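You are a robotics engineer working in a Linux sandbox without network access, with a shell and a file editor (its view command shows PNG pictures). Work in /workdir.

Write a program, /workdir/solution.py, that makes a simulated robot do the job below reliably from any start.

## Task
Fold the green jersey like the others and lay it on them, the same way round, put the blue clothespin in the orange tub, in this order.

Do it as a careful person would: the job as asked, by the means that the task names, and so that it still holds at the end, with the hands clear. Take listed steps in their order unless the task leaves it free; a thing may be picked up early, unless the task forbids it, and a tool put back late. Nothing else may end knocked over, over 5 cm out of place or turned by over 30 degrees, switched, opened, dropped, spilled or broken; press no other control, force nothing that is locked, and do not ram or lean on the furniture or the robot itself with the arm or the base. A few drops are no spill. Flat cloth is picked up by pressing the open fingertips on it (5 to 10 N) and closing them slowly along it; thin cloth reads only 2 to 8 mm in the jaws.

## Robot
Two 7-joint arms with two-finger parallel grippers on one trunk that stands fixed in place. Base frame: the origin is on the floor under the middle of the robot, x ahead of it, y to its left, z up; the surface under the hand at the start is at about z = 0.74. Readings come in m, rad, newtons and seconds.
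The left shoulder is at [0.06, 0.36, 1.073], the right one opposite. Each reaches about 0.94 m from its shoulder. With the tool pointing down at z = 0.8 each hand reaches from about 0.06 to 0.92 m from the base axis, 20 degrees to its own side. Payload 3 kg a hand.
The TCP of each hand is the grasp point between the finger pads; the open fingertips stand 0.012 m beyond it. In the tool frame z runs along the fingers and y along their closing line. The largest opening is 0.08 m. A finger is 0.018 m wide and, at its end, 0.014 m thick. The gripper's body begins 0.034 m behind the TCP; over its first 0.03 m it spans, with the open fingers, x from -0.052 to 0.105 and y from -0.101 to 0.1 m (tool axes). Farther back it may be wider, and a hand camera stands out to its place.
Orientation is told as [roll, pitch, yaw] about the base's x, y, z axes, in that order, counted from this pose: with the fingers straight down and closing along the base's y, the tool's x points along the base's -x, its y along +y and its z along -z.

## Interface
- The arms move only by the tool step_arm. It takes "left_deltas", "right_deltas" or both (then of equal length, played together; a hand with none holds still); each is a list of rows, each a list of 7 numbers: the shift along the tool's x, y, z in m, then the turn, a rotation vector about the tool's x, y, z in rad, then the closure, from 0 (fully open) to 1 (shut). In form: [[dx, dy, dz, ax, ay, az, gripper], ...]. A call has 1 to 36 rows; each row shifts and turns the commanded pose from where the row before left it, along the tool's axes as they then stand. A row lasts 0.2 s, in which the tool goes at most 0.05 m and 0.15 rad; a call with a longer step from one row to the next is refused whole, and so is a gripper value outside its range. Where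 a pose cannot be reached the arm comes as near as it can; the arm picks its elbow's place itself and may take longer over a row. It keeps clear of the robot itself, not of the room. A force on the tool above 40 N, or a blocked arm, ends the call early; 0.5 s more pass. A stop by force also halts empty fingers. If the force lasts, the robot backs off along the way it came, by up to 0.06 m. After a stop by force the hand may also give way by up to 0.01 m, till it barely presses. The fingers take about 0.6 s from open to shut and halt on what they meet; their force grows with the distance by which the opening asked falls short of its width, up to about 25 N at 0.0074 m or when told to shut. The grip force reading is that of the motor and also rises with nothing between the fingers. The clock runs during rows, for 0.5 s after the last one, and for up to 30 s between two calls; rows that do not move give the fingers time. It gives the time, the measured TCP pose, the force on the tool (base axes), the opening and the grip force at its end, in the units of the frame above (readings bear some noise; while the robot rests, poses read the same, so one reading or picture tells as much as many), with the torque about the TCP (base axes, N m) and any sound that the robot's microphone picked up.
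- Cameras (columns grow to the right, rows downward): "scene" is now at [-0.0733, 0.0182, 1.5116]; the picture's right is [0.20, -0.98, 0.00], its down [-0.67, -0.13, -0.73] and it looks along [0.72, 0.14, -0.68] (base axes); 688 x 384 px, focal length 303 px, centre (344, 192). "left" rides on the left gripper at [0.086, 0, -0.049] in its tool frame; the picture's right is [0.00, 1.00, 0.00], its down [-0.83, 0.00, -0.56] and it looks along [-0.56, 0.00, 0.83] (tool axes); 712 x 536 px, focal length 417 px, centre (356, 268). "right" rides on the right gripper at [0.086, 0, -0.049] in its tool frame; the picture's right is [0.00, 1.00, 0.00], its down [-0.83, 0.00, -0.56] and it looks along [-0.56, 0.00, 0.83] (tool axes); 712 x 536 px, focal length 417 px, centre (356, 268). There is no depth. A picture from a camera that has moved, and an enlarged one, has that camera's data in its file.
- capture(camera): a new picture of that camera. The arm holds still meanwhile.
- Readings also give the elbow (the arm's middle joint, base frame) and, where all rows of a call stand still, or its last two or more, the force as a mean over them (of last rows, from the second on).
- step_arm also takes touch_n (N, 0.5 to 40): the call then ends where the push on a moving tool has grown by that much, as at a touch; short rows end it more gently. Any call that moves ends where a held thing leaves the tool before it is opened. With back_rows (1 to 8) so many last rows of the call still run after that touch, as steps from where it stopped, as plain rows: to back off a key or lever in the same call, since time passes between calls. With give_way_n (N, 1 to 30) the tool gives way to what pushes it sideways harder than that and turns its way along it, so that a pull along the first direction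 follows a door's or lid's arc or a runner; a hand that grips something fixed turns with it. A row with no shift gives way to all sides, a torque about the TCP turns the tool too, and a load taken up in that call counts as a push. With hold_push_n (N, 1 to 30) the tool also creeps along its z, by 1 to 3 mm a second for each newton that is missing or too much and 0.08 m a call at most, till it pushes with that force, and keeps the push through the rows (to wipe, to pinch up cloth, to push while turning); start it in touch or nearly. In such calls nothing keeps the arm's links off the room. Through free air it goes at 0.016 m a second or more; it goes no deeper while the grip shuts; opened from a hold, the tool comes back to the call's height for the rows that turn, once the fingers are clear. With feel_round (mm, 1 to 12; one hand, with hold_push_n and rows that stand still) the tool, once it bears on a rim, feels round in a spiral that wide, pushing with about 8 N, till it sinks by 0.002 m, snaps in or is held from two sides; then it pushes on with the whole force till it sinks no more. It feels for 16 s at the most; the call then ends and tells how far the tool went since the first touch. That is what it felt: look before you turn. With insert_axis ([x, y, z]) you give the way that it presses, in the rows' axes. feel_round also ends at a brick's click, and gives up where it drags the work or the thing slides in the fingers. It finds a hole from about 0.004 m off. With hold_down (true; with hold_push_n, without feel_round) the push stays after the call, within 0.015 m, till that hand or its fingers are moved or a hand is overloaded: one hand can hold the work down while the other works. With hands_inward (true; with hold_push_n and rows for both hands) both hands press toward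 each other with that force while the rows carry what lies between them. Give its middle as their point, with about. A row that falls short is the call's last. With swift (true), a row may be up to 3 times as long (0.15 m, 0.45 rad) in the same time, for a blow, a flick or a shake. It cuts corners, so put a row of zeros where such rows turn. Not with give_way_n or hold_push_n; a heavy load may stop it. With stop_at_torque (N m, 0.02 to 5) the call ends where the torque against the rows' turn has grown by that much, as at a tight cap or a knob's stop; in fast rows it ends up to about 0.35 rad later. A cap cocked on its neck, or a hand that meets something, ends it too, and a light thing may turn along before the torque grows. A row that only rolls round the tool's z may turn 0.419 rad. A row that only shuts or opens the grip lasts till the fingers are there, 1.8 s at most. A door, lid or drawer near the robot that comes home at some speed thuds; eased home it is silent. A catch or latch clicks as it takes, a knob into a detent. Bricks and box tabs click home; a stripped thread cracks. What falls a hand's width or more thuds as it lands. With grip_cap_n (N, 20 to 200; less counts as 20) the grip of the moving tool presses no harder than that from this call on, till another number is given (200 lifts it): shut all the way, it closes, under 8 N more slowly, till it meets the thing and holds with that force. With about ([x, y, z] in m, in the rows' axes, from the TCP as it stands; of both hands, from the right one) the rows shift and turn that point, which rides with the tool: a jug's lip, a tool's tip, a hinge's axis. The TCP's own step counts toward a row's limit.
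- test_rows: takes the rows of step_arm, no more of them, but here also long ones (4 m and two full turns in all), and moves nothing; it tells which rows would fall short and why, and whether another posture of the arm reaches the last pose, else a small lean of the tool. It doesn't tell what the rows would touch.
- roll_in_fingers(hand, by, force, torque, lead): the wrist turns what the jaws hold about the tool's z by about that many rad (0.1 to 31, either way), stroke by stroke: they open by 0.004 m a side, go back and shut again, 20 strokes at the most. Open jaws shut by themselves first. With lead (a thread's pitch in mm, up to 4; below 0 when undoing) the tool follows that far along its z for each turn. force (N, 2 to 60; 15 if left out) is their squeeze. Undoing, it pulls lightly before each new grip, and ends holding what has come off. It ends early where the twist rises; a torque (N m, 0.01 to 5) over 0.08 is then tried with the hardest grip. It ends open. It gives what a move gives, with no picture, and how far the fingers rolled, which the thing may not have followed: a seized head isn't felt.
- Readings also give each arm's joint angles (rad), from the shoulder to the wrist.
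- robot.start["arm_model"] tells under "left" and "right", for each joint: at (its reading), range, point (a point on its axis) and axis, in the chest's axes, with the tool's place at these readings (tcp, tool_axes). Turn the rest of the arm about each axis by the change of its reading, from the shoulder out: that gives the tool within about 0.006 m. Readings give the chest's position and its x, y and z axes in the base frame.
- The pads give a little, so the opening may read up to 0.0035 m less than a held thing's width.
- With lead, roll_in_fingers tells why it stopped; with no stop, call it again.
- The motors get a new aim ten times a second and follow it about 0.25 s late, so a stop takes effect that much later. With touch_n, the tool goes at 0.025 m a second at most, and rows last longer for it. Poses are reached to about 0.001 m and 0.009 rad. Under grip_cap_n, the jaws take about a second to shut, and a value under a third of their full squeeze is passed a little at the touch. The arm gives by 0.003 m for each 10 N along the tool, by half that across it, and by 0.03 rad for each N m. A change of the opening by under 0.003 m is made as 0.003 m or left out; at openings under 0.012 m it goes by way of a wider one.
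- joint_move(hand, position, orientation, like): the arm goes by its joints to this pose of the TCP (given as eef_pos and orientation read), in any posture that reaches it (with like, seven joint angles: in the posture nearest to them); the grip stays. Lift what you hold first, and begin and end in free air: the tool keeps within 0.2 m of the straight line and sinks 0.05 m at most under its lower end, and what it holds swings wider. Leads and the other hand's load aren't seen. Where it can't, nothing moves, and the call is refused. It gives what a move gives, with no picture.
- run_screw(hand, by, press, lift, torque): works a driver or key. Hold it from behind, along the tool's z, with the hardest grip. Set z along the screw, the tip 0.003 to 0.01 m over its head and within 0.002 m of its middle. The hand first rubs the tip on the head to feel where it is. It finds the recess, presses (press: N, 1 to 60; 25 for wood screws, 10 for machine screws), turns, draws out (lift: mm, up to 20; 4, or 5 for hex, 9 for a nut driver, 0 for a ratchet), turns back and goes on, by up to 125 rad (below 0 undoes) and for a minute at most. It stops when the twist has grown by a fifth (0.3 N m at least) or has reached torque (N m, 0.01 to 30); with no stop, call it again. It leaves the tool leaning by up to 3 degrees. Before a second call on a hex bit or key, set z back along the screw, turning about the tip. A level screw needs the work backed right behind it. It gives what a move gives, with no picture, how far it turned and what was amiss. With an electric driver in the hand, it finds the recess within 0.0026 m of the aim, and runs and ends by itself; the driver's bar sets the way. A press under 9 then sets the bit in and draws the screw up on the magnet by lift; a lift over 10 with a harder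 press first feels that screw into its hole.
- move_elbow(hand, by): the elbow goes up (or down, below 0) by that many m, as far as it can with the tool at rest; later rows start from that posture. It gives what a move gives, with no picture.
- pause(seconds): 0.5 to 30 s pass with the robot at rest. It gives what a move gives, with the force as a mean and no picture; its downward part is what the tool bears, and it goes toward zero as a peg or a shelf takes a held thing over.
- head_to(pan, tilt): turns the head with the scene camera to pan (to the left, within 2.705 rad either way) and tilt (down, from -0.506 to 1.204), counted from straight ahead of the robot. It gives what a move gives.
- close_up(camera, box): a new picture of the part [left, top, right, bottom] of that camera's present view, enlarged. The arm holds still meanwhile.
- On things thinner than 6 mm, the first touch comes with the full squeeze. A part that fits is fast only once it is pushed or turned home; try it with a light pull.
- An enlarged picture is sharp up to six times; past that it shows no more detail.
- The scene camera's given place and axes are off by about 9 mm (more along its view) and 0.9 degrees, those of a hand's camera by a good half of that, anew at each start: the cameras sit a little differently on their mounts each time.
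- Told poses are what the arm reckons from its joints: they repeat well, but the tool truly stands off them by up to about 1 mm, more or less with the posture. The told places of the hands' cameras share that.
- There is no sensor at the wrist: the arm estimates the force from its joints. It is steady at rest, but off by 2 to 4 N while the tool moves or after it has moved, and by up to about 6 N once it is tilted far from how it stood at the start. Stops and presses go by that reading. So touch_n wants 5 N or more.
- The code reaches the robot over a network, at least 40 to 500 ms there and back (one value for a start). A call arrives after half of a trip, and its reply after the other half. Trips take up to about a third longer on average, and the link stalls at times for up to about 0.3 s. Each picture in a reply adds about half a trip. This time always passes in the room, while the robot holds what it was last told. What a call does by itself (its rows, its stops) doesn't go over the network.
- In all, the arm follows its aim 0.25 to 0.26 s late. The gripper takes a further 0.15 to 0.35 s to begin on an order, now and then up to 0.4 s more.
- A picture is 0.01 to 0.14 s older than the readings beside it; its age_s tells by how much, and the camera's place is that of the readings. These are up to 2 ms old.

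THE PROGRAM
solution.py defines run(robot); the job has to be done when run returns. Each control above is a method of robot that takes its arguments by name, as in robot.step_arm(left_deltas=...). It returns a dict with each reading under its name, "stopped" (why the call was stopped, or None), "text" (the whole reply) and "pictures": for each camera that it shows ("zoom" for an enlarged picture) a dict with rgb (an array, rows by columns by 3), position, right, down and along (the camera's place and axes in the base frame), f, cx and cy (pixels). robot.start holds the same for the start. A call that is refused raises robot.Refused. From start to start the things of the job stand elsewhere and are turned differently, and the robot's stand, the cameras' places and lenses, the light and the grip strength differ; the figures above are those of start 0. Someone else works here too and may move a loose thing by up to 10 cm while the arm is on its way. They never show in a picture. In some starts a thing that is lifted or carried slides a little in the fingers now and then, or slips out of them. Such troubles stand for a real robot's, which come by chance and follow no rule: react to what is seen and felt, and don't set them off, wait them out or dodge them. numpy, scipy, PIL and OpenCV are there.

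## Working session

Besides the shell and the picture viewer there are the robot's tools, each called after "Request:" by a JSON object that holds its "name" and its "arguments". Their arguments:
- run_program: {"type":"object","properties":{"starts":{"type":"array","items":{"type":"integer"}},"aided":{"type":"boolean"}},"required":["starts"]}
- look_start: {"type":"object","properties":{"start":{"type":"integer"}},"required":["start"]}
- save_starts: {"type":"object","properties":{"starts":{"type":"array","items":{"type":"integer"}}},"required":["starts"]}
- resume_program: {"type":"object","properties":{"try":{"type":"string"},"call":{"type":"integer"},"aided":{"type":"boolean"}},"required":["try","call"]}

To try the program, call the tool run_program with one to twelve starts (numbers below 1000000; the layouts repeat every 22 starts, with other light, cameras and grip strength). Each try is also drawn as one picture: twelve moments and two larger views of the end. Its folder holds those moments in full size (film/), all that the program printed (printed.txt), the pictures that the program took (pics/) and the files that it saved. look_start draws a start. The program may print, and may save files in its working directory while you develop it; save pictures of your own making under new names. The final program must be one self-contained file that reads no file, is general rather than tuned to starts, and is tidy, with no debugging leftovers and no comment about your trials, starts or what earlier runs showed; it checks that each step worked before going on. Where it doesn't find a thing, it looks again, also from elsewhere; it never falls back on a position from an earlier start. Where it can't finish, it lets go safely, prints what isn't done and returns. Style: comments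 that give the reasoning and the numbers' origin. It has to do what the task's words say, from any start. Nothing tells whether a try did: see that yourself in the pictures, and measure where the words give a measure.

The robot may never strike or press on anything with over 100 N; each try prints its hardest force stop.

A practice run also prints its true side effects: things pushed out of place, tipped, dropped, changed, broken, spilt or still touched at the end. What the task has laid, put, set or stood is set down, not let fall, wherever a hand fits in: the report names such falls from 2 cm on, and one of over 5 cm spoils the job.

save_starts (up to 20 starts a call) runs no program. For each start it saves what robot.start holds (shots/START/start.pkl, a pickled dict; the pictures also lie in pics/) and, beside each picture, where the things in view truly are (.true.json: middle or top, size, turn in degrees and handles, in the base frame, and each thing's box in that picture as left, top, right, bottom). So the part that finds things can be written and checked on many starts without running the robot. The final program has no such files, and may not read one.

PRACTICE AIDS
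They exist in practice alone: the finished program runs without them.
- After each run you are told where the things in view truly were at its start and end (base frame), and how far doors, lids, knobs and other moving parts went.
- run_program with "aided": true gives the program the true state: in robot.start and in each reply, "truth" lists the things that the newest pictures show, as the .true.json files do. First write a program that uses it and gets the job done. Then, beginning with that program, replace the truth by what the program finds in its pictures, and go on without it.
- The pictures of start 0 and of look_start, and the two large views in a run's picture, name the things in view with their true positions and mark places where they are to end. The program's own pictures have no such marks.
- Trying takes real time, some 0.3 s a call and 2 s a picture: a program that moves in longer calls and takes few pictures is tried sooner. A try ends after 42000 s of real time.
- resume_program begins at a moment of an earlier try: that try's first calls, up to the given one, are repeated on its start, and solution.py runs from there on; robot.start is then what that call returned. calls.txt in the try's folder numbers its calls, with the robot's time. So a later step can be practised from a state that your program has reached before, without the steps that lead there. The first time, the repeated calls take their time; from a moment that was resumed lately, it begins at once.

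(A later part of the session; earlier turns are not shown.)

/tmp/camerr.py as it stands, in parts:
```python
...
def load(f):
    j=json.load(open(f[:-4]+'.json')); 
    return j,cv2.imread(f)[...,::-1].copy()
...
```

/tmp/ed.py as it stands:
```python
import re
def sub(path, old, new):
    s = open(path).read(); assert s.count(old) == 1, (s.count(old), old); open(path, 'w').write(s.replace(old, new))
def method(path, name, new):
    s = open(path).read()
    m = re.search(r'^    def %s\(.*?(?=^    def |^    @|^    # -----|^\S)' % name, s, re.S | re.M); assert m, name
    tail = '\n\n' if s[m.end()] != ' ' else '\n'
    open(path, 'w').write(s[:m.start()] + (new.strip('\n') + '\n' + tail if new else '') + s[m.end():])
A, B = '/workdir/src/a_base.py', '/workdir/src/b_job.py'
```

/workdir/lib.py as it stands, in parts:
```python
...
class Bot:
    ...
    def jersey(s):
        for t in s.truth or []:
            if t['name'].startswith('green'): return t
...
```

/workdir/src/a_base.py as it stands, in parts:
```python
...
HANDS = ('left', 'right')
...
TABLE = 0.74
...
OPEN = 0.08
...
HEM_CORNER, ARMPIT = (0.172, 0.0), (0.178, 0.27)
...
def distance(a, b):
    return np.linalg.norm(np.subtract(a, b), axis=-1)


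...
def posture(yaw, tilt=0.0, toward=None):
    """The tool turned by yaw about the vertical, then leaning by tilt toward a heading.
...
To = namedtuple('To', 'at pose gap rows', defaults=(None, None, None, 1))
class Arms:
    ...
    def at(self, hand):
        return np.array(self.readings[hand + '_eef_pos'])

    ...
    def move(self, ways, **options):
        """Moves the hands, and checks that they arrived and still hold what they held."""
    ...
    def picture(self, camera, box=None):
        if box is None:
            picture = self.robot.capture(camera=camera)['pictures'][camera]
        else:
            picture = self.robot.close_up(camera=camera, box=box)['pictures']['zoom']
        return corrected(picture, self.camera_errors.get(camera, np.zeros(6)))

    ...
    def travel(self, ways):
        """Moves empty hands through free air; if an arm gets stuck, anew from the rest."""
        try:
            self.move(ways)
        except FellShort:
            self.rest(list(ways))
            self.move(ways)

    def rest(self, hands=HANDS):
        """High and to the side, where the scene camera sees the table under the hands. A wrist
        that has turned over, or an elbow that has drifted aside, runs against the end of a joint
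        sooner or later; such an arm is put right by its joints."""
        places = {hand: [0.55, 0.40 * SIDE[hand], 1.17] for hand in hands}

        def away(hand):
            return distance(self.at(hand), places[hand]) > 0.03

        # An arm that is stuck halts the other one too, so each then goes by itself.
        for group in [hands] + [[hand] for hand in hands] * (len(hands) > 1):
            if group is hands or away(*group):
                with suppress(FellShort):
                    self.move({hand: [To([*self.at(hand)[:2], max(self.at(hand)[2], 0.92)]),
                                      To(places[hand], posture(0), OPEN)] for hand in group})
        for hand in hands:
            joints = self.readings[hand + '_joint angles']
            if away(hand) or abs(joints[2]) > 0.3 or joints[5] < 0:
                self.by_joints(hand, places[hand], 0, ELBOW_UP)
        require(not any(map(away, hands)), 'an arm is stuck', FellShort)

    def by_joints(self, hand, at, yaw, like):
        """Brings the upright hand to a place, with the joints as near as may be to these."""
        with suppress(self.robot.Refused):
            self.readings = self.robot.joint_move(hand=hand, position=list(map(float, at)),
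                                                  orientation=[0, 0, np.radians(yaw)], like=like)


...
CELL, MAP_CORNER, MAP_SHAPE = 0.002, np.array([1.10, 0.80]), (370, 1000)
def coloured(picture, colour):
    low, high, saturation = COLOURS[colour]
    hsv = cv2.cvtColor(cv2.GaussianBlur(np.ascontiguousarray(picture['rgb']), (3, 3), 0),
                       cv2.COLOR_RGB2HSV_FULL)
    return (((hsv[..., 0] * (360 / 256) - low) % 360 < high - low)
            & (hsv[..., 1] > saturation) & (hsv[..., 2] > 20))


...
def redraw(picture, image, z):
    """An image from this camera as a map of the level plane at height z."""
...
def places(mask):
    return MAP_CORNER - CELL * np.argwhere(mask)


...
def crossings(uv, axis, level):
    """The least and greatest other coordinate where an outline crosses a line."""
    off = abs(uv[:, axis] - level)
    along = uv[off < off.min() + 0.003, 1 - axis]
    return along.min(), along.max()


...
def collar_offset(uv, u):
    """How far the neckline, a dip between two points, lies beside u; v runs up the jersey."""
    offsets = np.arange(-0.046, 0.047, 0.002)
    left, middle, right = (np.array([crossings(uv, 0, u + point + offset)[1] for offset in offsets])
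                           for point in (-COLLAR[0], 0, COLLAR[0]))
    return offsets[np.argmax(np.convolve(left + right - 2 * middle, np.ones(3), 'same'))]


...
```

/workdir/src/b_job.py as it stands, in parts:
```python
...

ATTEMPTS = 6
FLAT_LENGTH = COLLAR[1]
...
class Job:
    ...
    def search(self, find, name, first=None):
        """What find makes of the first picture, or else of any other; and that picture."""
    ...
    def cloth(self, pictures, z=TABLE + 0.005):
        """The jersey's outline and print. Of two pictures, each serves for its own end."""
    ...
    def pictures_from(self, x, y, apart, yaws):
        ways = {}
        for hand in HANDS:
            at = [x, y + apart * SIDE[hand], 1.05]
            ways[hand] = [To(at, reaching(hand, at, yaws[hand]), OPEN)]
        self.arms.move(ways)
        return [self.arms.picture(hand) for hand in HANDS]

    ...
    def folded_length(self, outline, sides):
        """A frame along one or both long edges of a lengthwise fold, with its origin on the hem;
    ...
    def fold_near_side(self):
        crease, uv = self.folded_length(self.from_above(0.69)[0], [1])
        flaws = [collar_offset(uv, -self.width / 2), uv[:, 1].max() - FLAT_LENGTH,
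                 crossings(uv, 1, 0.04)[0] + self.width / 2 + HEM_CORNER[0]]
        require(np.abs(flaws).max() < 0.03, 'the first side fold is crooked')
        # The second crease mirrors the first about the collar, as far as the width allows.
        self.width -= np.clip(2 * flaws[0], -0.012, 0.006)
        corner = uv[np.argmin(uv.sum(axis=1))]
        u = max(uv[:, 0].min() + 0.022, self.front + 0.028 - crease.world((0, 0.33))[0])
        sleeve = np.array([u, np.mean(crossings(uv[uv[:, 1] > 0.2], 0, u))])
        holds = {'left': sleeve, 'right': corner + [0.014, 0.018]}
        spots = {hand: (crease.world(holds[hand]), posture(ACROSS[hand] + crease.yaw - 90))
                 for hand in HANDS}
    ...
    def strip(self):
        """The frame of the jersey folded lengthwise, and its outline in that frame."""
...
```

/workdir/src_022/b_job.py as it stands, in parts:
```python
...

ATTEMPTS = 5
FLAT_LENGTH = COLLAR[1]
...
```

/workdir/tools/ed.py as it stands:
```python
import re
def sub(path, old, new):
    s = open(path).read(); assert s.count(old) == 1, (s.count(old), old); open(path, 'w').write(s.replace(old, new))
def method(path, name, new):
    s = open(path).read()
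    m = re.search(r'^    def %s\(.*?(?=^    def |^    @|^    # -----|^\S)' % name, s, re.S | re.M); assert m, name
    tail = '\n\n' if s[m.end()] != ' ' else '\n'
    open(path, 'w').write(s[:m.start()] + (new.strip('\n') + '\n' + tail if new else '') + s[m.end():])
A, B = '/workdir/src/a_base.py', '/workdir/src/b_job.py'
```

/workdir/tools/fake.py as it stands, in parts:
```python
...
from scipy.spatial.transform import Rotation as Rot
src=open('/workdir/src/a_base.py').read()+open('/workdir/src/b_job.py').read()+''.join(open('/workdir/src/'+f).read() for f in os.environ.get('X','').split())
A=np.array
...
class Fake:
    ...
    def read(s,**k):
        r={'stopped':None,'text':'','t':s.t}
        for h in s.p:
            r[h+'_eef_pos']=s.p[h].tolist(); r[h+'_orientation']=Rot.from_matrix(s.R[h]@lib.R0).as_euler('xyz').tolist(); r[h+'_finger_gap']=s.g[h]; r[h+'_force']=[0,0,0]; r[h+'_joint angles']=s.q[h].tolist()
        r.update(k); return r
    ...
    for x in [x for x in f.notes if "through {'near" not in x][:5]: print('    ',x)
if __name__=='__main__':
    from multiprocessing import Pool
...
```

```bash
cd /workdir; for s in 13 35 57 79 101 123 145; do python3 - runs/034_start$s/log.txt <<'E'
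import sys,re,ast
out=''
for l in open(sys.argv[1]):
    if l.startswith(('CASE','RESULT')): out+='\n'+l.strip()+': '
    elif l.startswith('JOINTS'): q=ast.literal_eval(l[l.index('['):]); out+=' J%s(%.2f)'%(l[7],q[2])
    elif l.startswith('SETBACK'): out+=' **'+l[8:].strip()+'**'
    elif l.startswith('#'):
        m=re.search(r'r n\d+ (\[[^]]*\]).*?q(\[[^]]*\])',l)
        if '!!' in l: out+=' <<'+l.split()[1]+l[l.index('!!'):].strip()[:190]+'>>'
        if m and ('fold_in_half/through' in l or 'leave' in l.split()[1]): q=ast.literal_eval(m.group(2)); out+=' (%.1f %.1f %.1f)'%(q[2],q[4],q[5])
print(out)
E
done
```

```text
CASE 0.51 -0.24 0.2 0 0: 
RESULT q3 0.5:  Jr(0.46) (0.1 -1.3 0.6) (-0.0 -1.7 0.4) (-0.1 -1.9 0.3) (-0.1 -1.1 0.3) (0.0 0.0 0.9) Jl(0.01) Jr(0.01)
RESULT q3 0.1:  Jr(0.15) (-0.3 -1.2 0.5) (-0.4 -1.6 0.2) (-0.5 -1.9 0.2) (-0.5 -1.0 0.3) (-0.3 0.0 0.9) Jr(-0.04)
RESULT q3 -0.1:  Jr(0.02) (-0.4 -1.1 0.5) (-0.6 -1.6 0.1) (-0.6 -1.9 0.1) (-0.6 -0.9 0.2) (-0.4 0.0 0.9) Jr(-0.05)

CASE 0.51 -0.3 0.2 -0.02 0: 
RESULT q3 0.5:  Jr(0.42) (0.2 -1.3 0.6) (0.0 -1.8 0.4) (-0.0 -1.9 0.4) (-0.1 -1.1 0.3) (-0.0 0.0 0.9) **the right hand fell short of its aim**
RESULT FAILED:  Jr(0.00)
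RESULT q3 0.05:  Jr(0.16) (-0.3 -1.2 0.5) (-0.4 -1.7 0.2) (-0.5 -1.9 0.2) (-0.5 -1.0 0.2) (-0.4 0.0 0.9) Jr(-0.06)
RESULT q3 0.7:  Jr(0.68) (0.3 -1.4 0.7) (0.2 -1.8 0.5) (0.1 -1.9 0.4) (0.1 -1.2 0.3) (0.1 -0.0 0.9)

CASE 0.51 -0.32 0.206 0.015 3: 
RESULT q3 0.5:  Jr(0.48) (0.2 -1.3 0.7) (0.0 -1.7 0.4) (0.0 -1.9 0.4) (-0.0 -1.1 0.3) (0.1 0.0 0.9) <<look/travel!! None ['right hand out of reach, approached as far as the arm can: row 16 (row 16: the arm is stretched; short by 0.005 m and 0.0 rad)']>> Jl(0.01) Jr(0.00)
RESULT q3 0.0:  Jr(0.06) (-0.3 -1.2 0.5) (-0.4 -1.7 0.2) (-0.5 -1.9 0.2) (-0.5 -1.0 0.2) (-0.3 0.0 0.9) Jr(-0.05)
RESULT q3 0.3:  Jr(0.20) (0.1 -1.3 0.6) (-0.1 -1.7 0.4) (-0.2 -1.9 0.3) (-0.2 -1.1 0.3) (-0.1 -0.0 0.9)

CASE 0.505 -0.24 0.2 -0.01 -3: 
RESULT q3 0.5:  Jr(0.47) (0.1 -1.3 0.6) (-0.0 -1.7 0.4) (-0.1 -1.9 0.3) (-0.1 -1.1 0.3) (-0.0 -0.0 0.9) Jl(0.00) Jr(0.01)
RESULT q3 0.15:  Jr(0.12) (-0.4 -1.1 0.5) (-0.6 -1.6 0.1) (-0.6 -1.9 0.1) (-0.6 -1.0 0.2) (-0.4 0.0 0.9) Jr(-0.05)
RESULT q3 -0.05:  Jr(0.05) (-0.5 -1.1 0.4) (-0.7 -1.5 0.0) (-0.7 -2.0 0.0) (-1.2 -2.1 -0.6) <<fold_in_half/leave!! None ['right hand out of reach, approached as far as the arm can: row 2 (row 2: joint 5, 6 at its end (1 is at the shoulder); short by 0.017 m and 0.052 rad)']>> (-0.8 -2.8 -0.6) **the right hand fell short of its aim** <<let_go/release!! None ['right hand out of reach, approached as far as the arm can: row 2 (row 2: joint 5, 6 at its end (1 is at the shoulder); short by 0.028 m and 0.0 rad)']>> **the right hand fell short of its aim** <<fold_in_half/rest!! None ['right hand out of reach, approached as far as the arm can: row 1 (row 1: joint 5, 6 at its end (1 is at the shoulder); short by 0.023 m and 0.0 rad)']>> **the left hand fell short of its aim** <<fold_in_half/rest!!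 None ['right hand out of reach, approached as far as the arm can: row 1 (row 1: joint 5, 6 at its end (1 is at the shoulder); short by 0.023 m and 0.0 rad)']>> **the right hand fell short of its aim** Jr(-0.04)

CASE 0.51 -0.12 0.19 0.02 0: 
RESULT q3 0.5:  Jr(0.44) (0.1 -1.2 0.7) (-0.0 -1.4 0.4) (-0.1 -1.6 0.4) (-0.0 -0.9 0.4) (0.1 -0.0 0.9) Jl(-0.05) Jr(0.01)
RESULT q3 0.7:  Jr(0.67) (0.3 -1.2 0.8) (0.1 -1.5 0.5) (0.1 -1.6 0.4) (0.2 -1.0 0.5) (0.3 -0.1 0.9)
RESULT q3 0.3:  Jr(0.28) (-0.1 -1.1 0.7) (-0.2 -1.4 0.4) (-0.3 -1.5 0.3) (-0.1 -0.9 0.4) (0.0 -0.0 0.9) Jr(-0.07)

CASE 0.56 -0.32 0.19 0.03 0: 
RESULT q3 0.5:  Jr(0.38) (0.1 -1.1 0.3) (-0.2 -1.3 0.3) (-0.2 -1.5 0.2) (-0.1 -0.8 0.4) (0.2 -0.1 1.0) Jl(-0.02) **the right hand fell short of its aim**
RESULT FAILED:  Jl(0.01)
RESULT q3 0.7:  Jr(0.56) (0.2 -1.2 0.3) (0.0 -1.4 0.4) (-0.1 -1.6 0.3) (0.1 -0.9 0.5) (0.3 -0.1 1.0) Jl(-0.04)
RESULT q3 0.3:  Jr(0.23) (-0.1 -1.0 0.2) (-0.4 -1.2 0.2) (-0.5 -1.3 0.1) (-0.2 -0.8 0.4) (0.1 -0.0 1.0) Jl(-0.05) Jr(-0.10)

CASE 0.56 -0.32 0.21 0.0 -3: 
RESULT q3 0.5:  Jr(0.41) (0.1 -1.1 0.3) (-0.1 -1.4 0.4) (-0.2 -1.5 0.3) (-0.1 -0.9 0.4) (0.1 -0.0 1.0) Jl(-0.05) Jr(0.01)
RESULT q3 0.7:  Jr(0.44) (0.1 -1.1 0.4) (-0.1 -1.4 0.4) (-0.2 -1.6 0.3) (-0.0 -0.9 0.4) (0.2 -0.1 1.0) Jl(-0.03) Jr(-0.05)
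RESULT q3 0.3:  Jr(0.06) (-0.3 -0.7 0.2) (-0.6 -0.9 0.1) (-0.8 -1.0 -0.0) (-0.3 -0.7 0.3) (-0.2 0.1 1.0) Jl(-0.04) Jr(-0.06)
```

```bash
cd /workdir; for s in 35 123; do grep -B4 -A2 "SETBACK" runs/034_start$s/log.txt | cut -c1-330; echo; done; grep -B2 -A2 "stretched" runs/034_start57/log.txt | cut -c1-330
```

```text
#25 take_bundle/pinch   real 5 t 78.6 | l n3 [0.6842, -0.076, 0.8227] F[-0.2, -1.7, 1.0] gap 0.0 q[0.4, 1.0, 0.2, 1.2, -0.2, 1.0, -2.4] | r n3 [0.5261, -0.076, 0.8257] F[0.2, 0.3, 1.7] gap 0.0 q[0.0, 0.5, 0.5, 2.3, -1.7, 0.4, 2.0]
#26 lay_on_pile/through   real 8 t 81.7 | l n12 [0.6738, -0.0064, 1.0689] F[-0.3, -1.2, 2.0] gap 0.0 q[0.4, 0.5, 0.2, 1.5, -0.1, 1.1, -2.0] | r n12 [0.5366, -0.0837, 1.0687] F[2.0, 1.2, 0.7] gap 0.0 q[0.1, -0.2, 0.4, 2.5, 0.2, 0.3, -0.1]
#27 lay_on_pile/through   real 10 t 85.6 | l n16 [0.472, -0.2604, 1.0688] F[0.9, 0.4, 1.6] gap 0.0 q[0.9, 0.4, 0.1, 1.6, -0.1, 0.7, -0.1] | r n16 [0.541, -0.4111, 1.071] F[1.6, 2.0, 0.8] gap 0.0 q[0.2, 0.0, -0.5, 2.1, 0.4, 1.4, -2.4]
#28 lay_on_pile/through   real 11 t 90.0 | l n18 [0.6365, -0.1855, 0.8797] F[-0.6, -1.1, 0.9] gap 0.0 q[0.7, 0.8, 0.1, 1.5, -0.1, 0.4, -0.3] | r n18 [0.7064, -0.3338, 0.9526] F[0.7, 0.7, 0.8] gap 0.0 q[0.2, 0.6, -0.3, 1.5, 0.6, 1.4, -2.4]
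SETBACK the right hand fell short of its aim
RESULT FAILED
#29 _run_module_as_main/_run_code   real 4 t 91.5 | l n1 [0.6367, -0.1848, 0.8794] F[-0.7, -1.3, 0.8] gap 0.0399 q[0.7, 0.8, 0.0, 1.5, -0.1, 0.4, -0.3] | r n1 [0.7063, -0.3338, 0.9524] F[0.9, 0.5, 0.4] gap 0.0399 q[0.2, 0.6, -0.3, 1.5, 0.6, 1.4, -2.4]

#26 take_bundle/pinch   real 5 t 85.9 | l n3 [0.7779, -0.0261, 0.8245] F[0.5, -0.5, 1.4] gap 0.0 q[0.1, 1.2, 0.7, 1.1, -0.9, 0.9, -2.8] | r n3 [0.6319, -0.0263, 0.8264] F[0.3, 0.2, -0.6] gap 0.0 q[1.1, 0.8, -0.7, 2.0, -0.9, -0.1, 1.6]
#27 lay_on_pile/through   real 8 t 89.0 | l n12 [0.7701, 0.0402, 1.0687] F[0.1, -0.9, -0.5] gap 0.0 q[-0.1, 0.9, 1.0, 1.1, -0.7, 1.2, -2.4] | r n12 [0.6383, -0.0322, 1.0684] F[1.7, 0.3, -0.5] gap 0.0 q[0.5, 0.1, 0.0, 2.1, -0.0, 0.2, 0.0]
#28 lay_on_pile/through   real 12 t 93.6 | l n16 [0.5237, -0.2206, 1.068] F[0.9, -1.3, 1.6] gap 0.0 q[0.2, 0.6, 0.8, 1.6, -0.6, 0.8, -0.4] | r n16 [0.5882, -0.3616, 1.0716] F[1.1, 0.8, 1.5] gap 0.0 q[-0.0, 0.1, -0.1, 1.9, 0.4, 1.4, -2.3]
#29 lay_on_pile/through   real 12 t 98.8 | l n18 [0.6895, -0.1452, 0.8816] F[-0.8, -0.6, -0.1] gap 0.0 q[0.2, 1.0, 0.6, 1.3, -0.8, 0.6, -0.6] | r n18 [0.7539, -0.2852, 0.9535] F[1.1, -0.3, 0.0] gap 0.0 q[0.0, 0.7, -0.1, 1.3, 0.5, 1.4, -2.2]
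SETBACK the right hand fell short of its aim
RESULT FAILED
#30 _run_module_as_main/_run_code   real 3 t 100.1 | l n1 [0.6897, -0.1452, 0.8804] F[0.3, -0.6, 1.3] gap 0.04 q[0.2, 1.0, 0.6, 1.3, -0.8, 0.6, -0.6] | r n1 [0.7539, -0.2852, 0.9535] F[1.1, -0.4, 0.0] gap 0.04 q[0.0, 0.7, -0.1, 1.3, 0.5, 1.4, -2.2]

#15 leave/rest   real 15 t 39.7 | l n23 [0.5488, 0.4004, 1.1767] F[1.2, 1.2, -1.1] gap 0.078 q[0.1, -0.2, -0.2, 2.1, -0.0, 1.3, -0.0]
#16 look/travel   real 13 t 44.0 | r n18 [0.5291, 0.0099, 1.054] F[0.2, -1.4, 0.1] gap 0.08 q[0.4, 0.2, 0.3, 1.9, -0.1, 1.1, 0.7]
#17 look/travel   real 11 t 48.4 | r n16 [0.7742, -0.6865, 1.1198] F[-1.1, 1.0, 1.2] gap 0.08 q[-0.4, 0.9, -0.1, 0.5, 0.1, 1.6, -1.8] !! None ['right hand out of reach, approached as far as the arm can: row 16 (row 16: the arm is stretched; short by 0.005 m and 0.0 rad)']
#18 fetch_pile/drag_pile   real 11 t 52.8 | r n18 [0.7905, -0.5996, 0.8689] F[1.0, -1.2, 0.1] gap 0.08 q[-0.2, 1.0, -0.2, 1.1, 0.2, 1.1, -0.1]
#19 fetch_pile/drag_pile   real 15 t 59.4 | r n29 [0.6103, -0.2979, 0.8708] F[0.0, -1.4, 0.4] gap 0.08 q[0.2, 0.3, -0.1, 2.2, 0.1, 0.6, -0.2]
```

```bash
cd /workdir; cat tools/ends.py | head -40; cat > tools/laid.py <<'E'
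"""Top views of the last side views of the laid jersey. usage: laid.py out run_folders..."""
import sys,glob,json,numpy as np,cv2
exec(open('/workdir/src/a_base.py').read())
tiles=[]
for d in sys.argv[2:]:
    best=None
    for f in sorted(glob.glob(d+'/pics/*_right.json'))[::-1]:
        j=json.load(open(f)); p=dict(rgb=cv2.imread(f[:-4]+'png')[...,::-1].copy(), **{k:np.array(j[k]) if isinstance(j[k],list) else j[k] for k in j})
        if p['position'][2]>1.06 and coloured(p,'green').mean()>0.05: best=p; break
    if best is None: continue
    m=np.argwhere(coloured(best,'green')); r,c=np.median(m,axis=0).astype(int)
    img=cv2.copyMakeBorder(best['rgb'][...,::-1],200,200,200,200,cv2.BORDER_CONSTANT)[r+200-160:r+200+170,c+200-190:c+200+190].copy()
    cv2.putText(img,d.split('start')[-1],(5,20),0,0.7,(0,0,0),2); tiles.append(img)
while len(tiles)%4: tiles.append(np.zeros_like(tiles[0]))
cv2.imwrite(sys.argv[1],np.vstack([np.hstack(tiles[i:i+4]) for i in range(0,len(tiles),4)]))
E
python3 tools/laid.py /tmp/m4.png runs/032_start{418,422,427,429,431,432,436,438}
```

```text
import sys; exec(open('/workdir/tools/topv.py').read())
R=sys.argv[1]
ims=[];labs=[]
for d in sorted(glob.glob(f'runs/{R}_*')):
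    r=d[5:]
    P=pics(r,'side_view/look'); L=[l for l in open(d+'/log.txt')]
    k=-1; todo=[]
    for l in L:
        if 'side_view/look' in l and 'capture' in l: k+=1
        if l.startswith(('BUNDLE','LAID')): todo.append((k,l[0]))
    if len(todo)>2: todo=[todo[0],todo[-2],todo[-1]]
    for k,t in todo:
        p=lib.load(P[k]); z={'B':TABLE+0.010,'L':PILE_TOP+0.012}[t]
        m=footprint(p,'green',z); o=outlines(m)[0]; b=rectangle(o)
        im,px=top([p],z,*b.origin,0.32,0.31); ims.append(im); labs.append(f'{r[-3:]} {t}')
mont(ims,6,'view/a.png',0.85,labs)
```

View /tmp/m4.png

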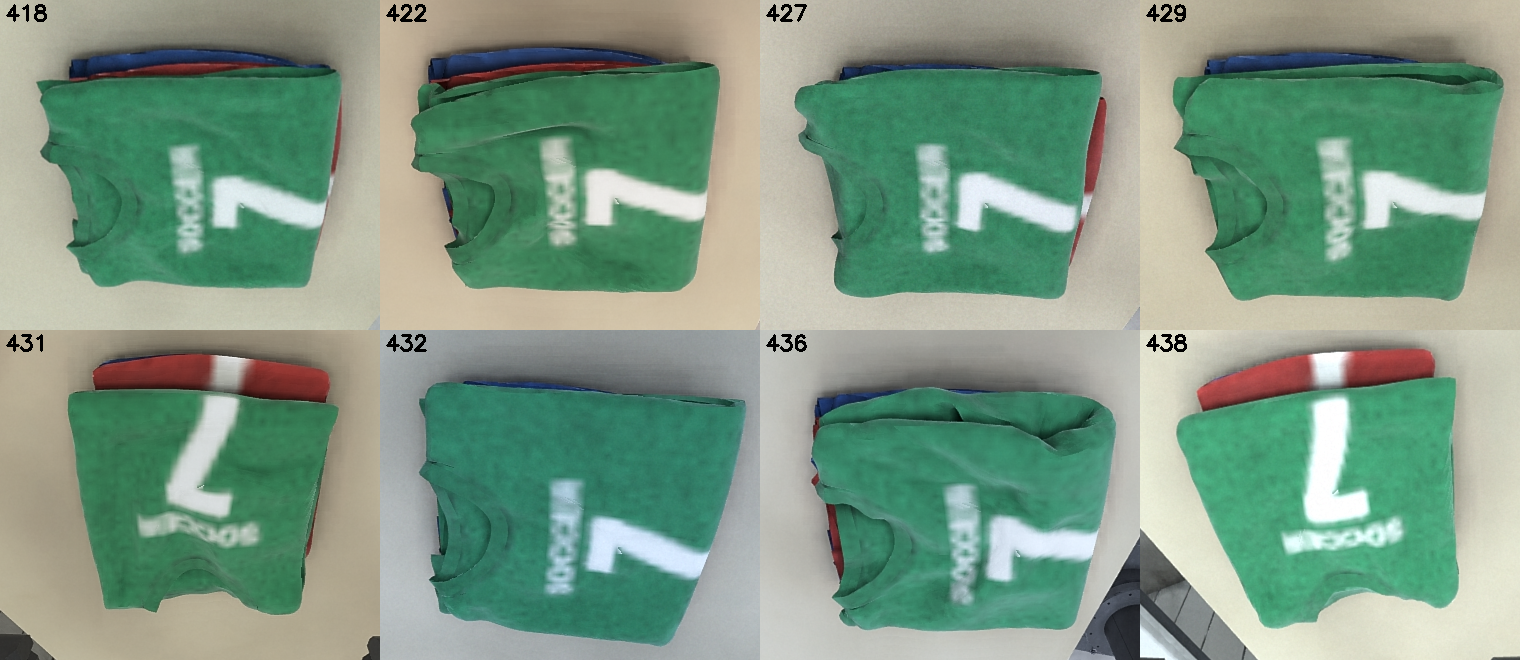

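```bash
cd /workdir; for s in 436 422; do ls runs/032_start$s/pics/*.png | tail -16 | xargs -n1 basename | tr '\n' ' '; echo; done; python3 - <<'E'
import glob,json,numpy as np,cv2
exec(open('/workdir/src/a_base.py').read())
rows=[]
for s in (436,422):
    L=[]
    for f in sorted(glob.glob(f'/workdir/runs/032_start{s}/pics/*_right.json')):
        j=json.load(open(f)); p=dict(rgb=cv2.imread(f[:-4]+'png')[...,::-1].copy(), **{k:np.array(j[k]) if isinstance(j[k],list) else j[k] for k in j})
        if coloured(p,'green').mean()>0.05: L.append((f,p))
    T=[]
    for f,p in L[-5:]:
        im=cv2.resize(p['rgb'][...,::-1],None,fx=.5,fy=.5); cv2.putText(im,f'{s} '+f[-14:-5],(5,20),0,0.6,(0,0,0),2); T.append(im)
    rows.append(np.hstack(T))
cv2.imwrite('/tmp/m5.png',np.vstack(rows))
E
```

```text
110_right.png 119_left.png 120_right.png 129_left.png 130_right.png 139_right.png 148_right.png 151_right.png 162_right.png 177_right.png 190_right.png 194_left.png 203_left.png 205_left.png 207_left.png 216_left.png 
103_right.png 112_left.png 113_right.png 122_left.png 123_right.png 132_right.png 142_right.png 144_right.png 155_right.png 171_right.png 183_right.png 188_left.png 196_left.png 199_left.png 201_left.png 210_left.png 
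```

View /tmp/m5.png

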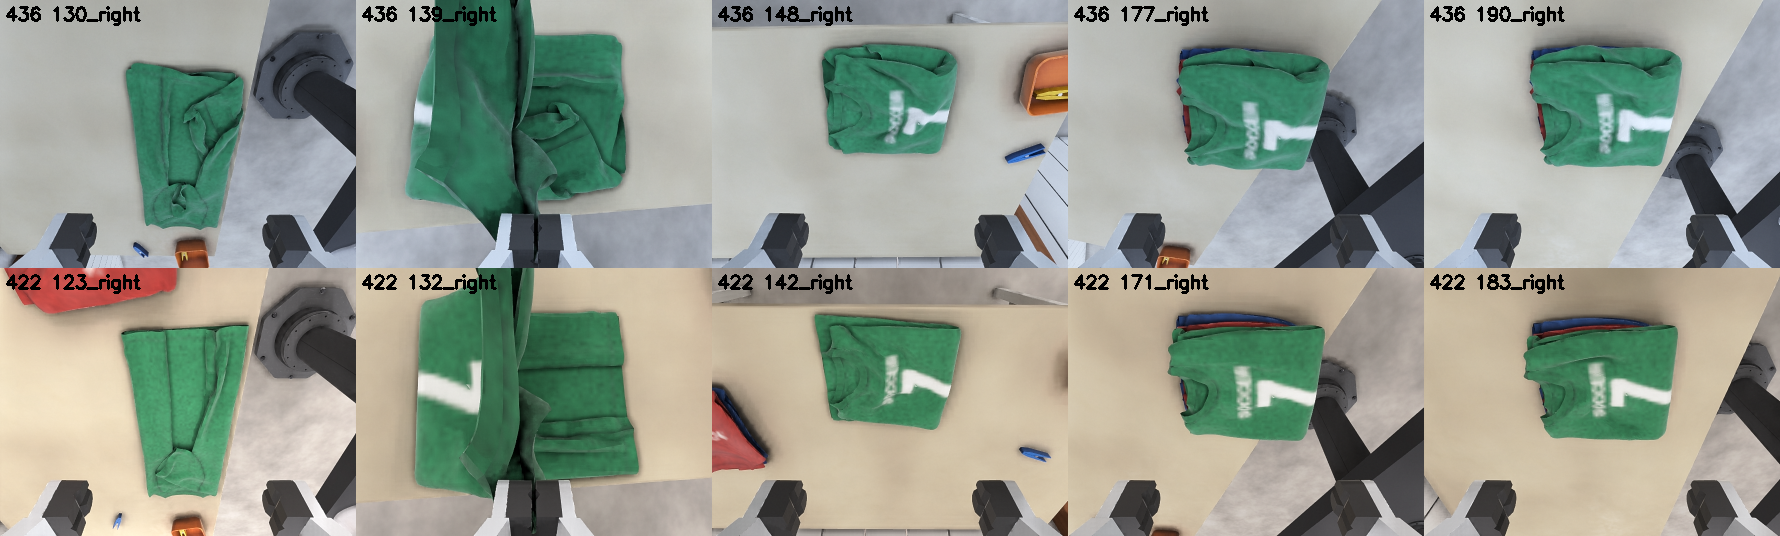

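```bash
cd /workdir; cat > tools/strips.py <<'E'
"""Maps before and after the second side fold. usage: strips.py out run_folders..."""
import sys,glob,json,numpy as np,cv2
exec(open('/workdir/src/a_base.py').read())
def load(f):
    j=json.load(open(f)); return dict(rgb=cv2.imread(f[:-4]+'png')[...,::-1].copy(), **{k:np.array(j[k]) if isinstance(j[k],list) else j[k] for k in j})
def pairs(d):
    F=sorted(glob.glob(d+'/pics/*_left.json')); out=[]
    for f in F:
        n=int(f.split('/')[-1][:-10]); g=f'{d}/pics/{n+1:03d}_right.json'
        if n and glob.glob(g):
            a,b=json.load(open(f)),json.load(open(g))
            if abs(a['along'][0])<0.3 and a['position'][2]>1.05: out.append((f,g))
    return out
def top(f,g):
    a,b=load(f),load(g); z=TABLE+0.008
    img=redraw(a,a['rgb'],z); y=(a['position'][1]+b['position'][1])/2; c=int((MAP_CORNER[1]-y)/CELL)
    img[:,c:]=redraw(b,b['rgb'],z)[:,c:]
    m=np.argwhere(coloured(dict(rgb=img),'green')); r,c=((m.min(0)+m.max(0))//2) if len(m)>100 else (200,c)
    r,c=np.median(m,axis=0).astype(int)
    return cv2.copyMakeBorder(img[...,::-1],200,200,200,200,cv2.BORDER_CONSTANT)[r+200-100:r+200+115,c+200-145:c+200+145].copy()
if __name__=='__main__':
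    T=[]
    for d in sys.argv[2:]:
        P=pairs(d)
        if len(P)<2: continue
        t=np.vstack([top(*p) for p in P[-2:]]); cv2.putText(t,d.split('start')[-1],(5,20),0,0.7,(0,0,0),2); T.append(t)
    while len(T)%6: T.append(np.zeros_like(T[0]))
    cv2.imwrite(sys.argv[1],np.vstack([np.hstack(T[i:i+6]) for i in range(0,len(T),6)]))
E
python3 tools/strips.py /tmp/m6.png runs/032_start{418,420,422,424,425,427,429,431,432,436,438}
```

```text
(no output)
```

View /tmp/m6.png

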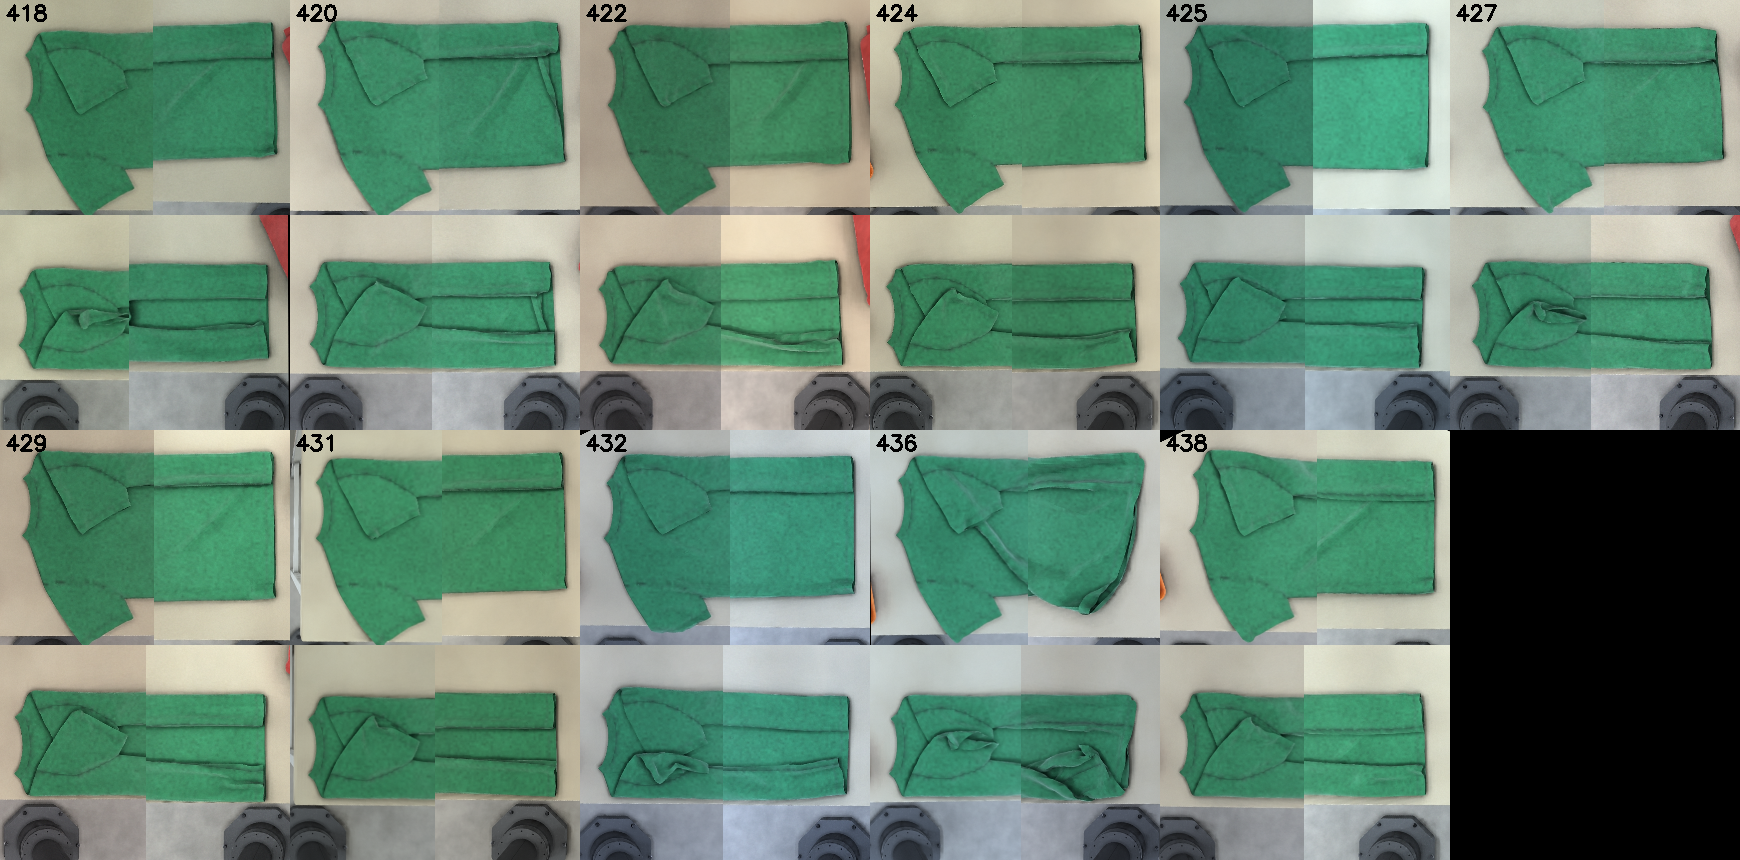

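```bash
cd /workdir; cat > /tmp/meas.py <<'E'
import sys; sys.argv=['x']
exec(open('/workdir/tools/strips.py').read().split("if __name__")[0]); exec(open('/workdir/src/b_job.py').read())
J=Job.__new__(Job)
for d in sorted(glob.glob('/workdir/runs/032_*')+glob.glob('/workdir/runs/026_*')+glob.glob('/workdir/runs/027_*')):
    for k,(f,g) in enumerate(pairs(d)):
        try: o,white=J.cloth([load(f),load(g)])
        except Setback: continue
        w=np.ptp(o[:,0]); 
        if len(white)>300 or not 0.3<w<0.42 or abs(np.ptp(o[:,1])-0.48)>0.06: continue
        c,uv=J.folded_length(o,[1])
        edge=np.array([crossings(uv,1,v)[0] for v in np.linspace(0.02,0.22,11)])
        hem=np.array([crossings(uv,0,u)[0] for u in np.linspace(edge[1]+0.02,-0.02,9)])
        corner=np.array([np.median(edge),0])
        print(d[-12:],k,'edge %.3f ptp %.3f  hem ptp %.3f  corner %.3f'%(np.median(edge),np.ptp(edge),np.ptp(hem),distance(uv,corner).min()), 'maxdev %.3f'%abs(edge+0.275).max())
P=pairs('/workdir/runs/032_start436')
cv2.imwrite('/tmp/m7.png',np.hstack([top(*p) for p in P]))
E
python3 /tmp/meas.py
```

```text
026_start374 3 edge -0.270 ptp 0.015  hem ptp 0.014  corner 0.010 maxdev 0.013
026_start376 3 edge -0.273 ptp 0.007  hem ptp 0.010  corner 0.005 maxdev 0.006
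026_start378 3 edge -0.279 ptp 0.004  hem ptp 0.006  corner 0.004 maxdev 0.006
026_start380 3 edge -0.266 ptp 0.014  hem ptp 0.012  corner 0.011 maxdev 0.018
026_start381 3 edge -0.272 ptp 0.005  hem ptp 0.004  corner 0.001 maxdev 0.005
026_start383 3 edge -0.277 ptp 0.006  hem ptp 0.006  corner 0.006 maxdev 0.005
026_start385 3 edge -0.273 ptp 0.005  hem ptp 0.003  corner 0.002 maxdev 0.003
026_start387 3 edge -0.276 ptp 0.010  hem ptp 0.010  corner 0.008 maxdev 0.005
026_start388 3 edge -0.275 ptp 0.003  hem ptp 0.006  corner 0.002 maxdev 0.001
026_start389 3 edge -0.271 ptp 0.010  hem ptp 0.017  corner 0.009 maxdev 0.009
026_start394 3 edge -0.268 ptp 0.012  hem ptp 0.014  corner 0.009 maxdev 0.015
026_start395 3 edge -0.262 ptp 0.010  hem ptp 0.010  corner 0.013 maxdev 0.020
027_start397 3 edge -0.276 ptp 0.024  hem ptp 0.023  corner 0.011 maxdev 0.013
027_start399 3 edge -0.272 ptp 0.010  hem ptp 0.006  corner 0.011 maxdev 0.009
027_start401 3 edge -0.280 ptp 0.005  hem ptp 0.003  corner 0.002 maxdev 0.008
027_start406 3 edge -0.317 ptp 0.015  hem ptp 0.022  corner 0.013 maxdev 0.049
027_start406 5 edge -0.280 ptp 0.011  hem ptp 0.012  corner 0.008 maxdev 0.011
027_start408 3 edge -0.274 ptp 0.013  hem ptp 0.017  corner 0.009 maxdev 0.008
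027_start409 4 edge -0.271 ptp 0.002  hem ptp 0.009  corner 0.005 maxdev 0.005
027_start410 3 edge -0.313 ptp 0.005  hem ptp 0.007  corner 0.005 maxdev 0.039
027_start410 5 edge -0.277 ptp 0.002  hem ptp 0.005  corner 0.001 maxdev 0.003
027_start412 3 edge -0.273 ptp 0.017  hem ptp 0.023  corner 0.011 maxdev 0.009
027_start413 3 edge -0.280 ptp 0.006  hem ptp 0.005  corner 0.003 maxdev 0.009
027_start414 3 edge -0.272 ptp 0.017  hem ptp 0.016  corner 0.016 maxdev 0.012
032_start418 3 edge -0.268 ptp 0.010  hem ptp 0.015  corner 0.008 maxdev 0.012
032_start420 3 edge -0.287 ptp 0.006  hem ptp 0.010  corner 0.007 maxdev 0.014
032_start422 1 edge -0.279 ptp 0.006  hem ptp 0.002  corner 0.004 maxdev 0.008
032_start424 3 edge -0.275 ptp 0.006  hem ptp 0.008  corner 0.005 maxdev 0.004
032_start425 3 edge -0.291 ptp 0.006  hem ptp 0.008  corner 0.006 maxdev 0.018
032_start427 3 edge -0.268 ptp 0.008  hem ptp 0.016  corner 0.007 maxdev 0.012
032_start429 3 edge -0.294 ptp 0.006  hem ptp 0.006  corner 0.004 maxdev 0.021
032_start431 3 edge -0.275 ptp 0.008  hem ptp 0.012  corner 0.007 maxdev 0.004
032_start432 3 edge -0.274 ptp 0.002  hem ptp 0.008  corner 0.003 maxdev 0.003
032_start432 5 edge -0.336 ptp 0.016  hem ptp 0.030  corner 0.017 maxdev 0.064
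032_start432 7 edge -0.278 ptp 0.006  hem ptp 0.003  corner 0.005 maxdev 0.007
032_start432 9 edge -0.342 ptp 0.022  hem ptp 0.024  corner 0.019 maxdev 0.072
032_start432 11 edge -0.280 ptp 0.008  hem ptp 0.005  corner 0.007 maxdev 0.008
032_start436 2 edge -0.295 ptp 0.084  hem ptp 0.052  corner 0.050 maxdev 0.043
032_start438 3 edge -0.267 ptp 0.004  hem ptp 0.005  corner 0.005 maxdev 0.010
```

View /tmp/m7.png

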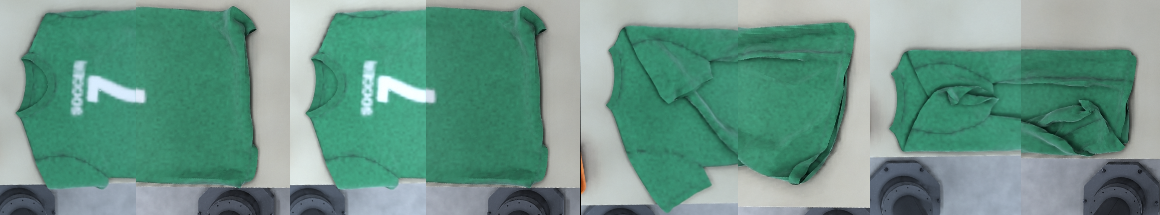

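```bash
cd /workdir; python3 - <<'E'
exec(open('/workdir/tools/ed.py').read())
sub(B, '''        flaws = [collar_offset(uv, -self.width / 2), uv[:, 1].max() - FLAT_LENGTH,
                 crossings(uv, 1, 0.04)[0] + self.width / 2 + HEM_CORNER[0]]
''', '''        side = [crossings(uv, 1, v)[0] for v in np.linspace(0.02, 0.22, 11)]
        flaws = [collar_offset(uv, -self.width / 2), uv[:, 1].max() - FLAT_LENGTH,
                 side[1] + self.width / 2 + HEM_CORNER[0], np.ptp(side)]
''')
sub(B, 'ATTEMPTS = 6', 'ATTEMPTS = 5')
sub(B, '''        self.arms.move(ways)
        return [self.arms.picture(hand) for hand in HANDS]''', '''        self.arms.travel(ways)
        return [self.arms.picture(hand) for hand in HANDS]''')
sub(A, '''        # An arm that is stuck halts the other one too, so each then goes by itself.
        for group in [hands] + [[hand] for hand in hands] * (len(hands) > 1):
            if group is hands or away(*group):
                with suppress(FellShort):
                    self.move({hand: [To([*self.at(hand)[:2], max(self.at(hand)[2], 0.92)]),
                                      To(places[hand], posture(0), OPEN)] for hand in group})
        for hand in hands:
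            joints''', '''        def go(group):
            with suppress(FellShort):
                self.move({hand: [To([*self.at(hand)[:2], max(self.at(hand)[2], 0.92)]),
                                  To(places[hand], posture(0), OPEN)] for hand in group})

        go(hands)
        for hand in hands:
            if away(hand):      # an arm that is stuck halts the other one too
                go([hand])
            joints''')
E
for f in runs/025*/log.txt runs/026*/log.txt runs/027*/log.txt runs/034*/log.txt; do python3 - $f <<'E'
import sys,re,ast
out=[];n=0
for l in open(sys.argv[1]):
    if l.startswith('#') and ('take_bundle' in l or 'lay_on_pile/through' in l):
        m=re.search(r'r n\d+ (\[[^]]*\]).*?q(\[[^]]*\])',l)
        if m:
            q=ast.literal_eval(m.group(2)); p=ast.literal_eval(m.group(1))
            out.append('(%.1f %.1f %.1f)'%(q[2],q[4],q[5])+('@%.2f,%.2f,%.2f'%tuple(p) if 'pinch' in l and n==3 else '')+('!' if '!!' in l else '')); n+=1
if out: print(sys.argv[1][5:17], out[0], *out[3:5], out[-1] if '!' in out[-1] else '')
E
done
```

```text
026_start374 (-0.5 0.0 0.7) (-0.6 -0.4 -0.1)@0.54,-0.01,0.76 (-0.3 -0.2 0.2) 
026_start376 (-0.4 0.1 0.7) (-0.6 -0.2 -0.2)@0.57,-0.04,0.76 (-0.3 -0.0 0.2) 
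026_start378 (-0.5 0.1 0.7) (-0.5 0.0 -0.2)@0.56,-0.06,0.76 (-0.5 0.1 0.2) 
026_start380 (-0.5 0.0 0.7) (-0.7 -0.4 -0.2)@0.55,-0.06,0.76 (-0.4 -0.1 0.2) 
026_start381 (-0.7 0.0 0.7) (-0.6 -0.0 -0.2)@0.54,-0.05,0.76! (-0.6 -0.0 -0.2) 
026_start383 (-0.5 0.0 0.7) (-0.7 -0.4 -0.2)@0.55,-0.05,0.76! (-0.7 -0.4 -0.2) 
026_start385 (-0.3 0.0 0.7) (-0.7 -0.5 -0.1)@0.56,-0.05,0.76 (-0.5 -0.3 0.2) 
026_start387 (-0.3 -0.0 0.7)! (-0.8 -0.8 -0.2)@0.53,-0.06,0.76! (-0.4 -0.2 0.1)! (-2.3 -0.3 1.1)!
026_start388 (-0.5 0.1 0.7) (-0.7 0.1 -0.2)@0.59,-0.01,0.76 (-0.4 -0.0 0.1) 
026_start389 (-0.6 -0.0 0.7) (-0.7 -0.3 -0.3)@0.53,-0.05,0.76 (-0.5 -0.1 0.1) 
026_start394 (-0.6 0.1 0.7) (-0.5 0.1 -0.1)@0.58,-0.03,0.76 (-0.5 0.1 0.2) 
027_start412 (-0.4 0.0 0.7) (-0.7 -0.4 -0.2)@0.54,-0.06,0.76 (-0.5 -0.1 0.2) 
034_start101 (-0.0 0.0 0.9) (-0.3 -1.0 0.2)@0.57,0.00,0.83 (0.1 -0.1 0.4) 
034_start123 (-0.1 0.0 0.9) (-0.7 -0.9 -0.1)@0.63,-0.03,0.83 (0.0 -0.0 0.2) 
034_start13/ (0.0 -0.0 0.9) (0.2 -1.6 0.3)@0.55,-0.07,0.82 (0.3 0.1 0.3) 
034_start145 (-0.1 0.0 0.9) (-0.7 -1.2 0.0)@0.61,-0.02,0.83 (-0.1 -0.2 0.2) 
034_start35/ (0.1 0.0 0.9) (0.5 -1.7 0.4)@0.53,-0.08,0.83 (0.4 0.2 0.3) 
034_start57/ (0.0 -0.0 0.9) (0.2 -1.7 0.3)@0.55,-0.08,0.83 (0.3 0.1 0.3) 
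034_start79/ (-0.0 -0.0 0.9) (0.2 -1.6 0.3)@0.54,-0.08,0.83 (0.3 0.0 0.3) 
```

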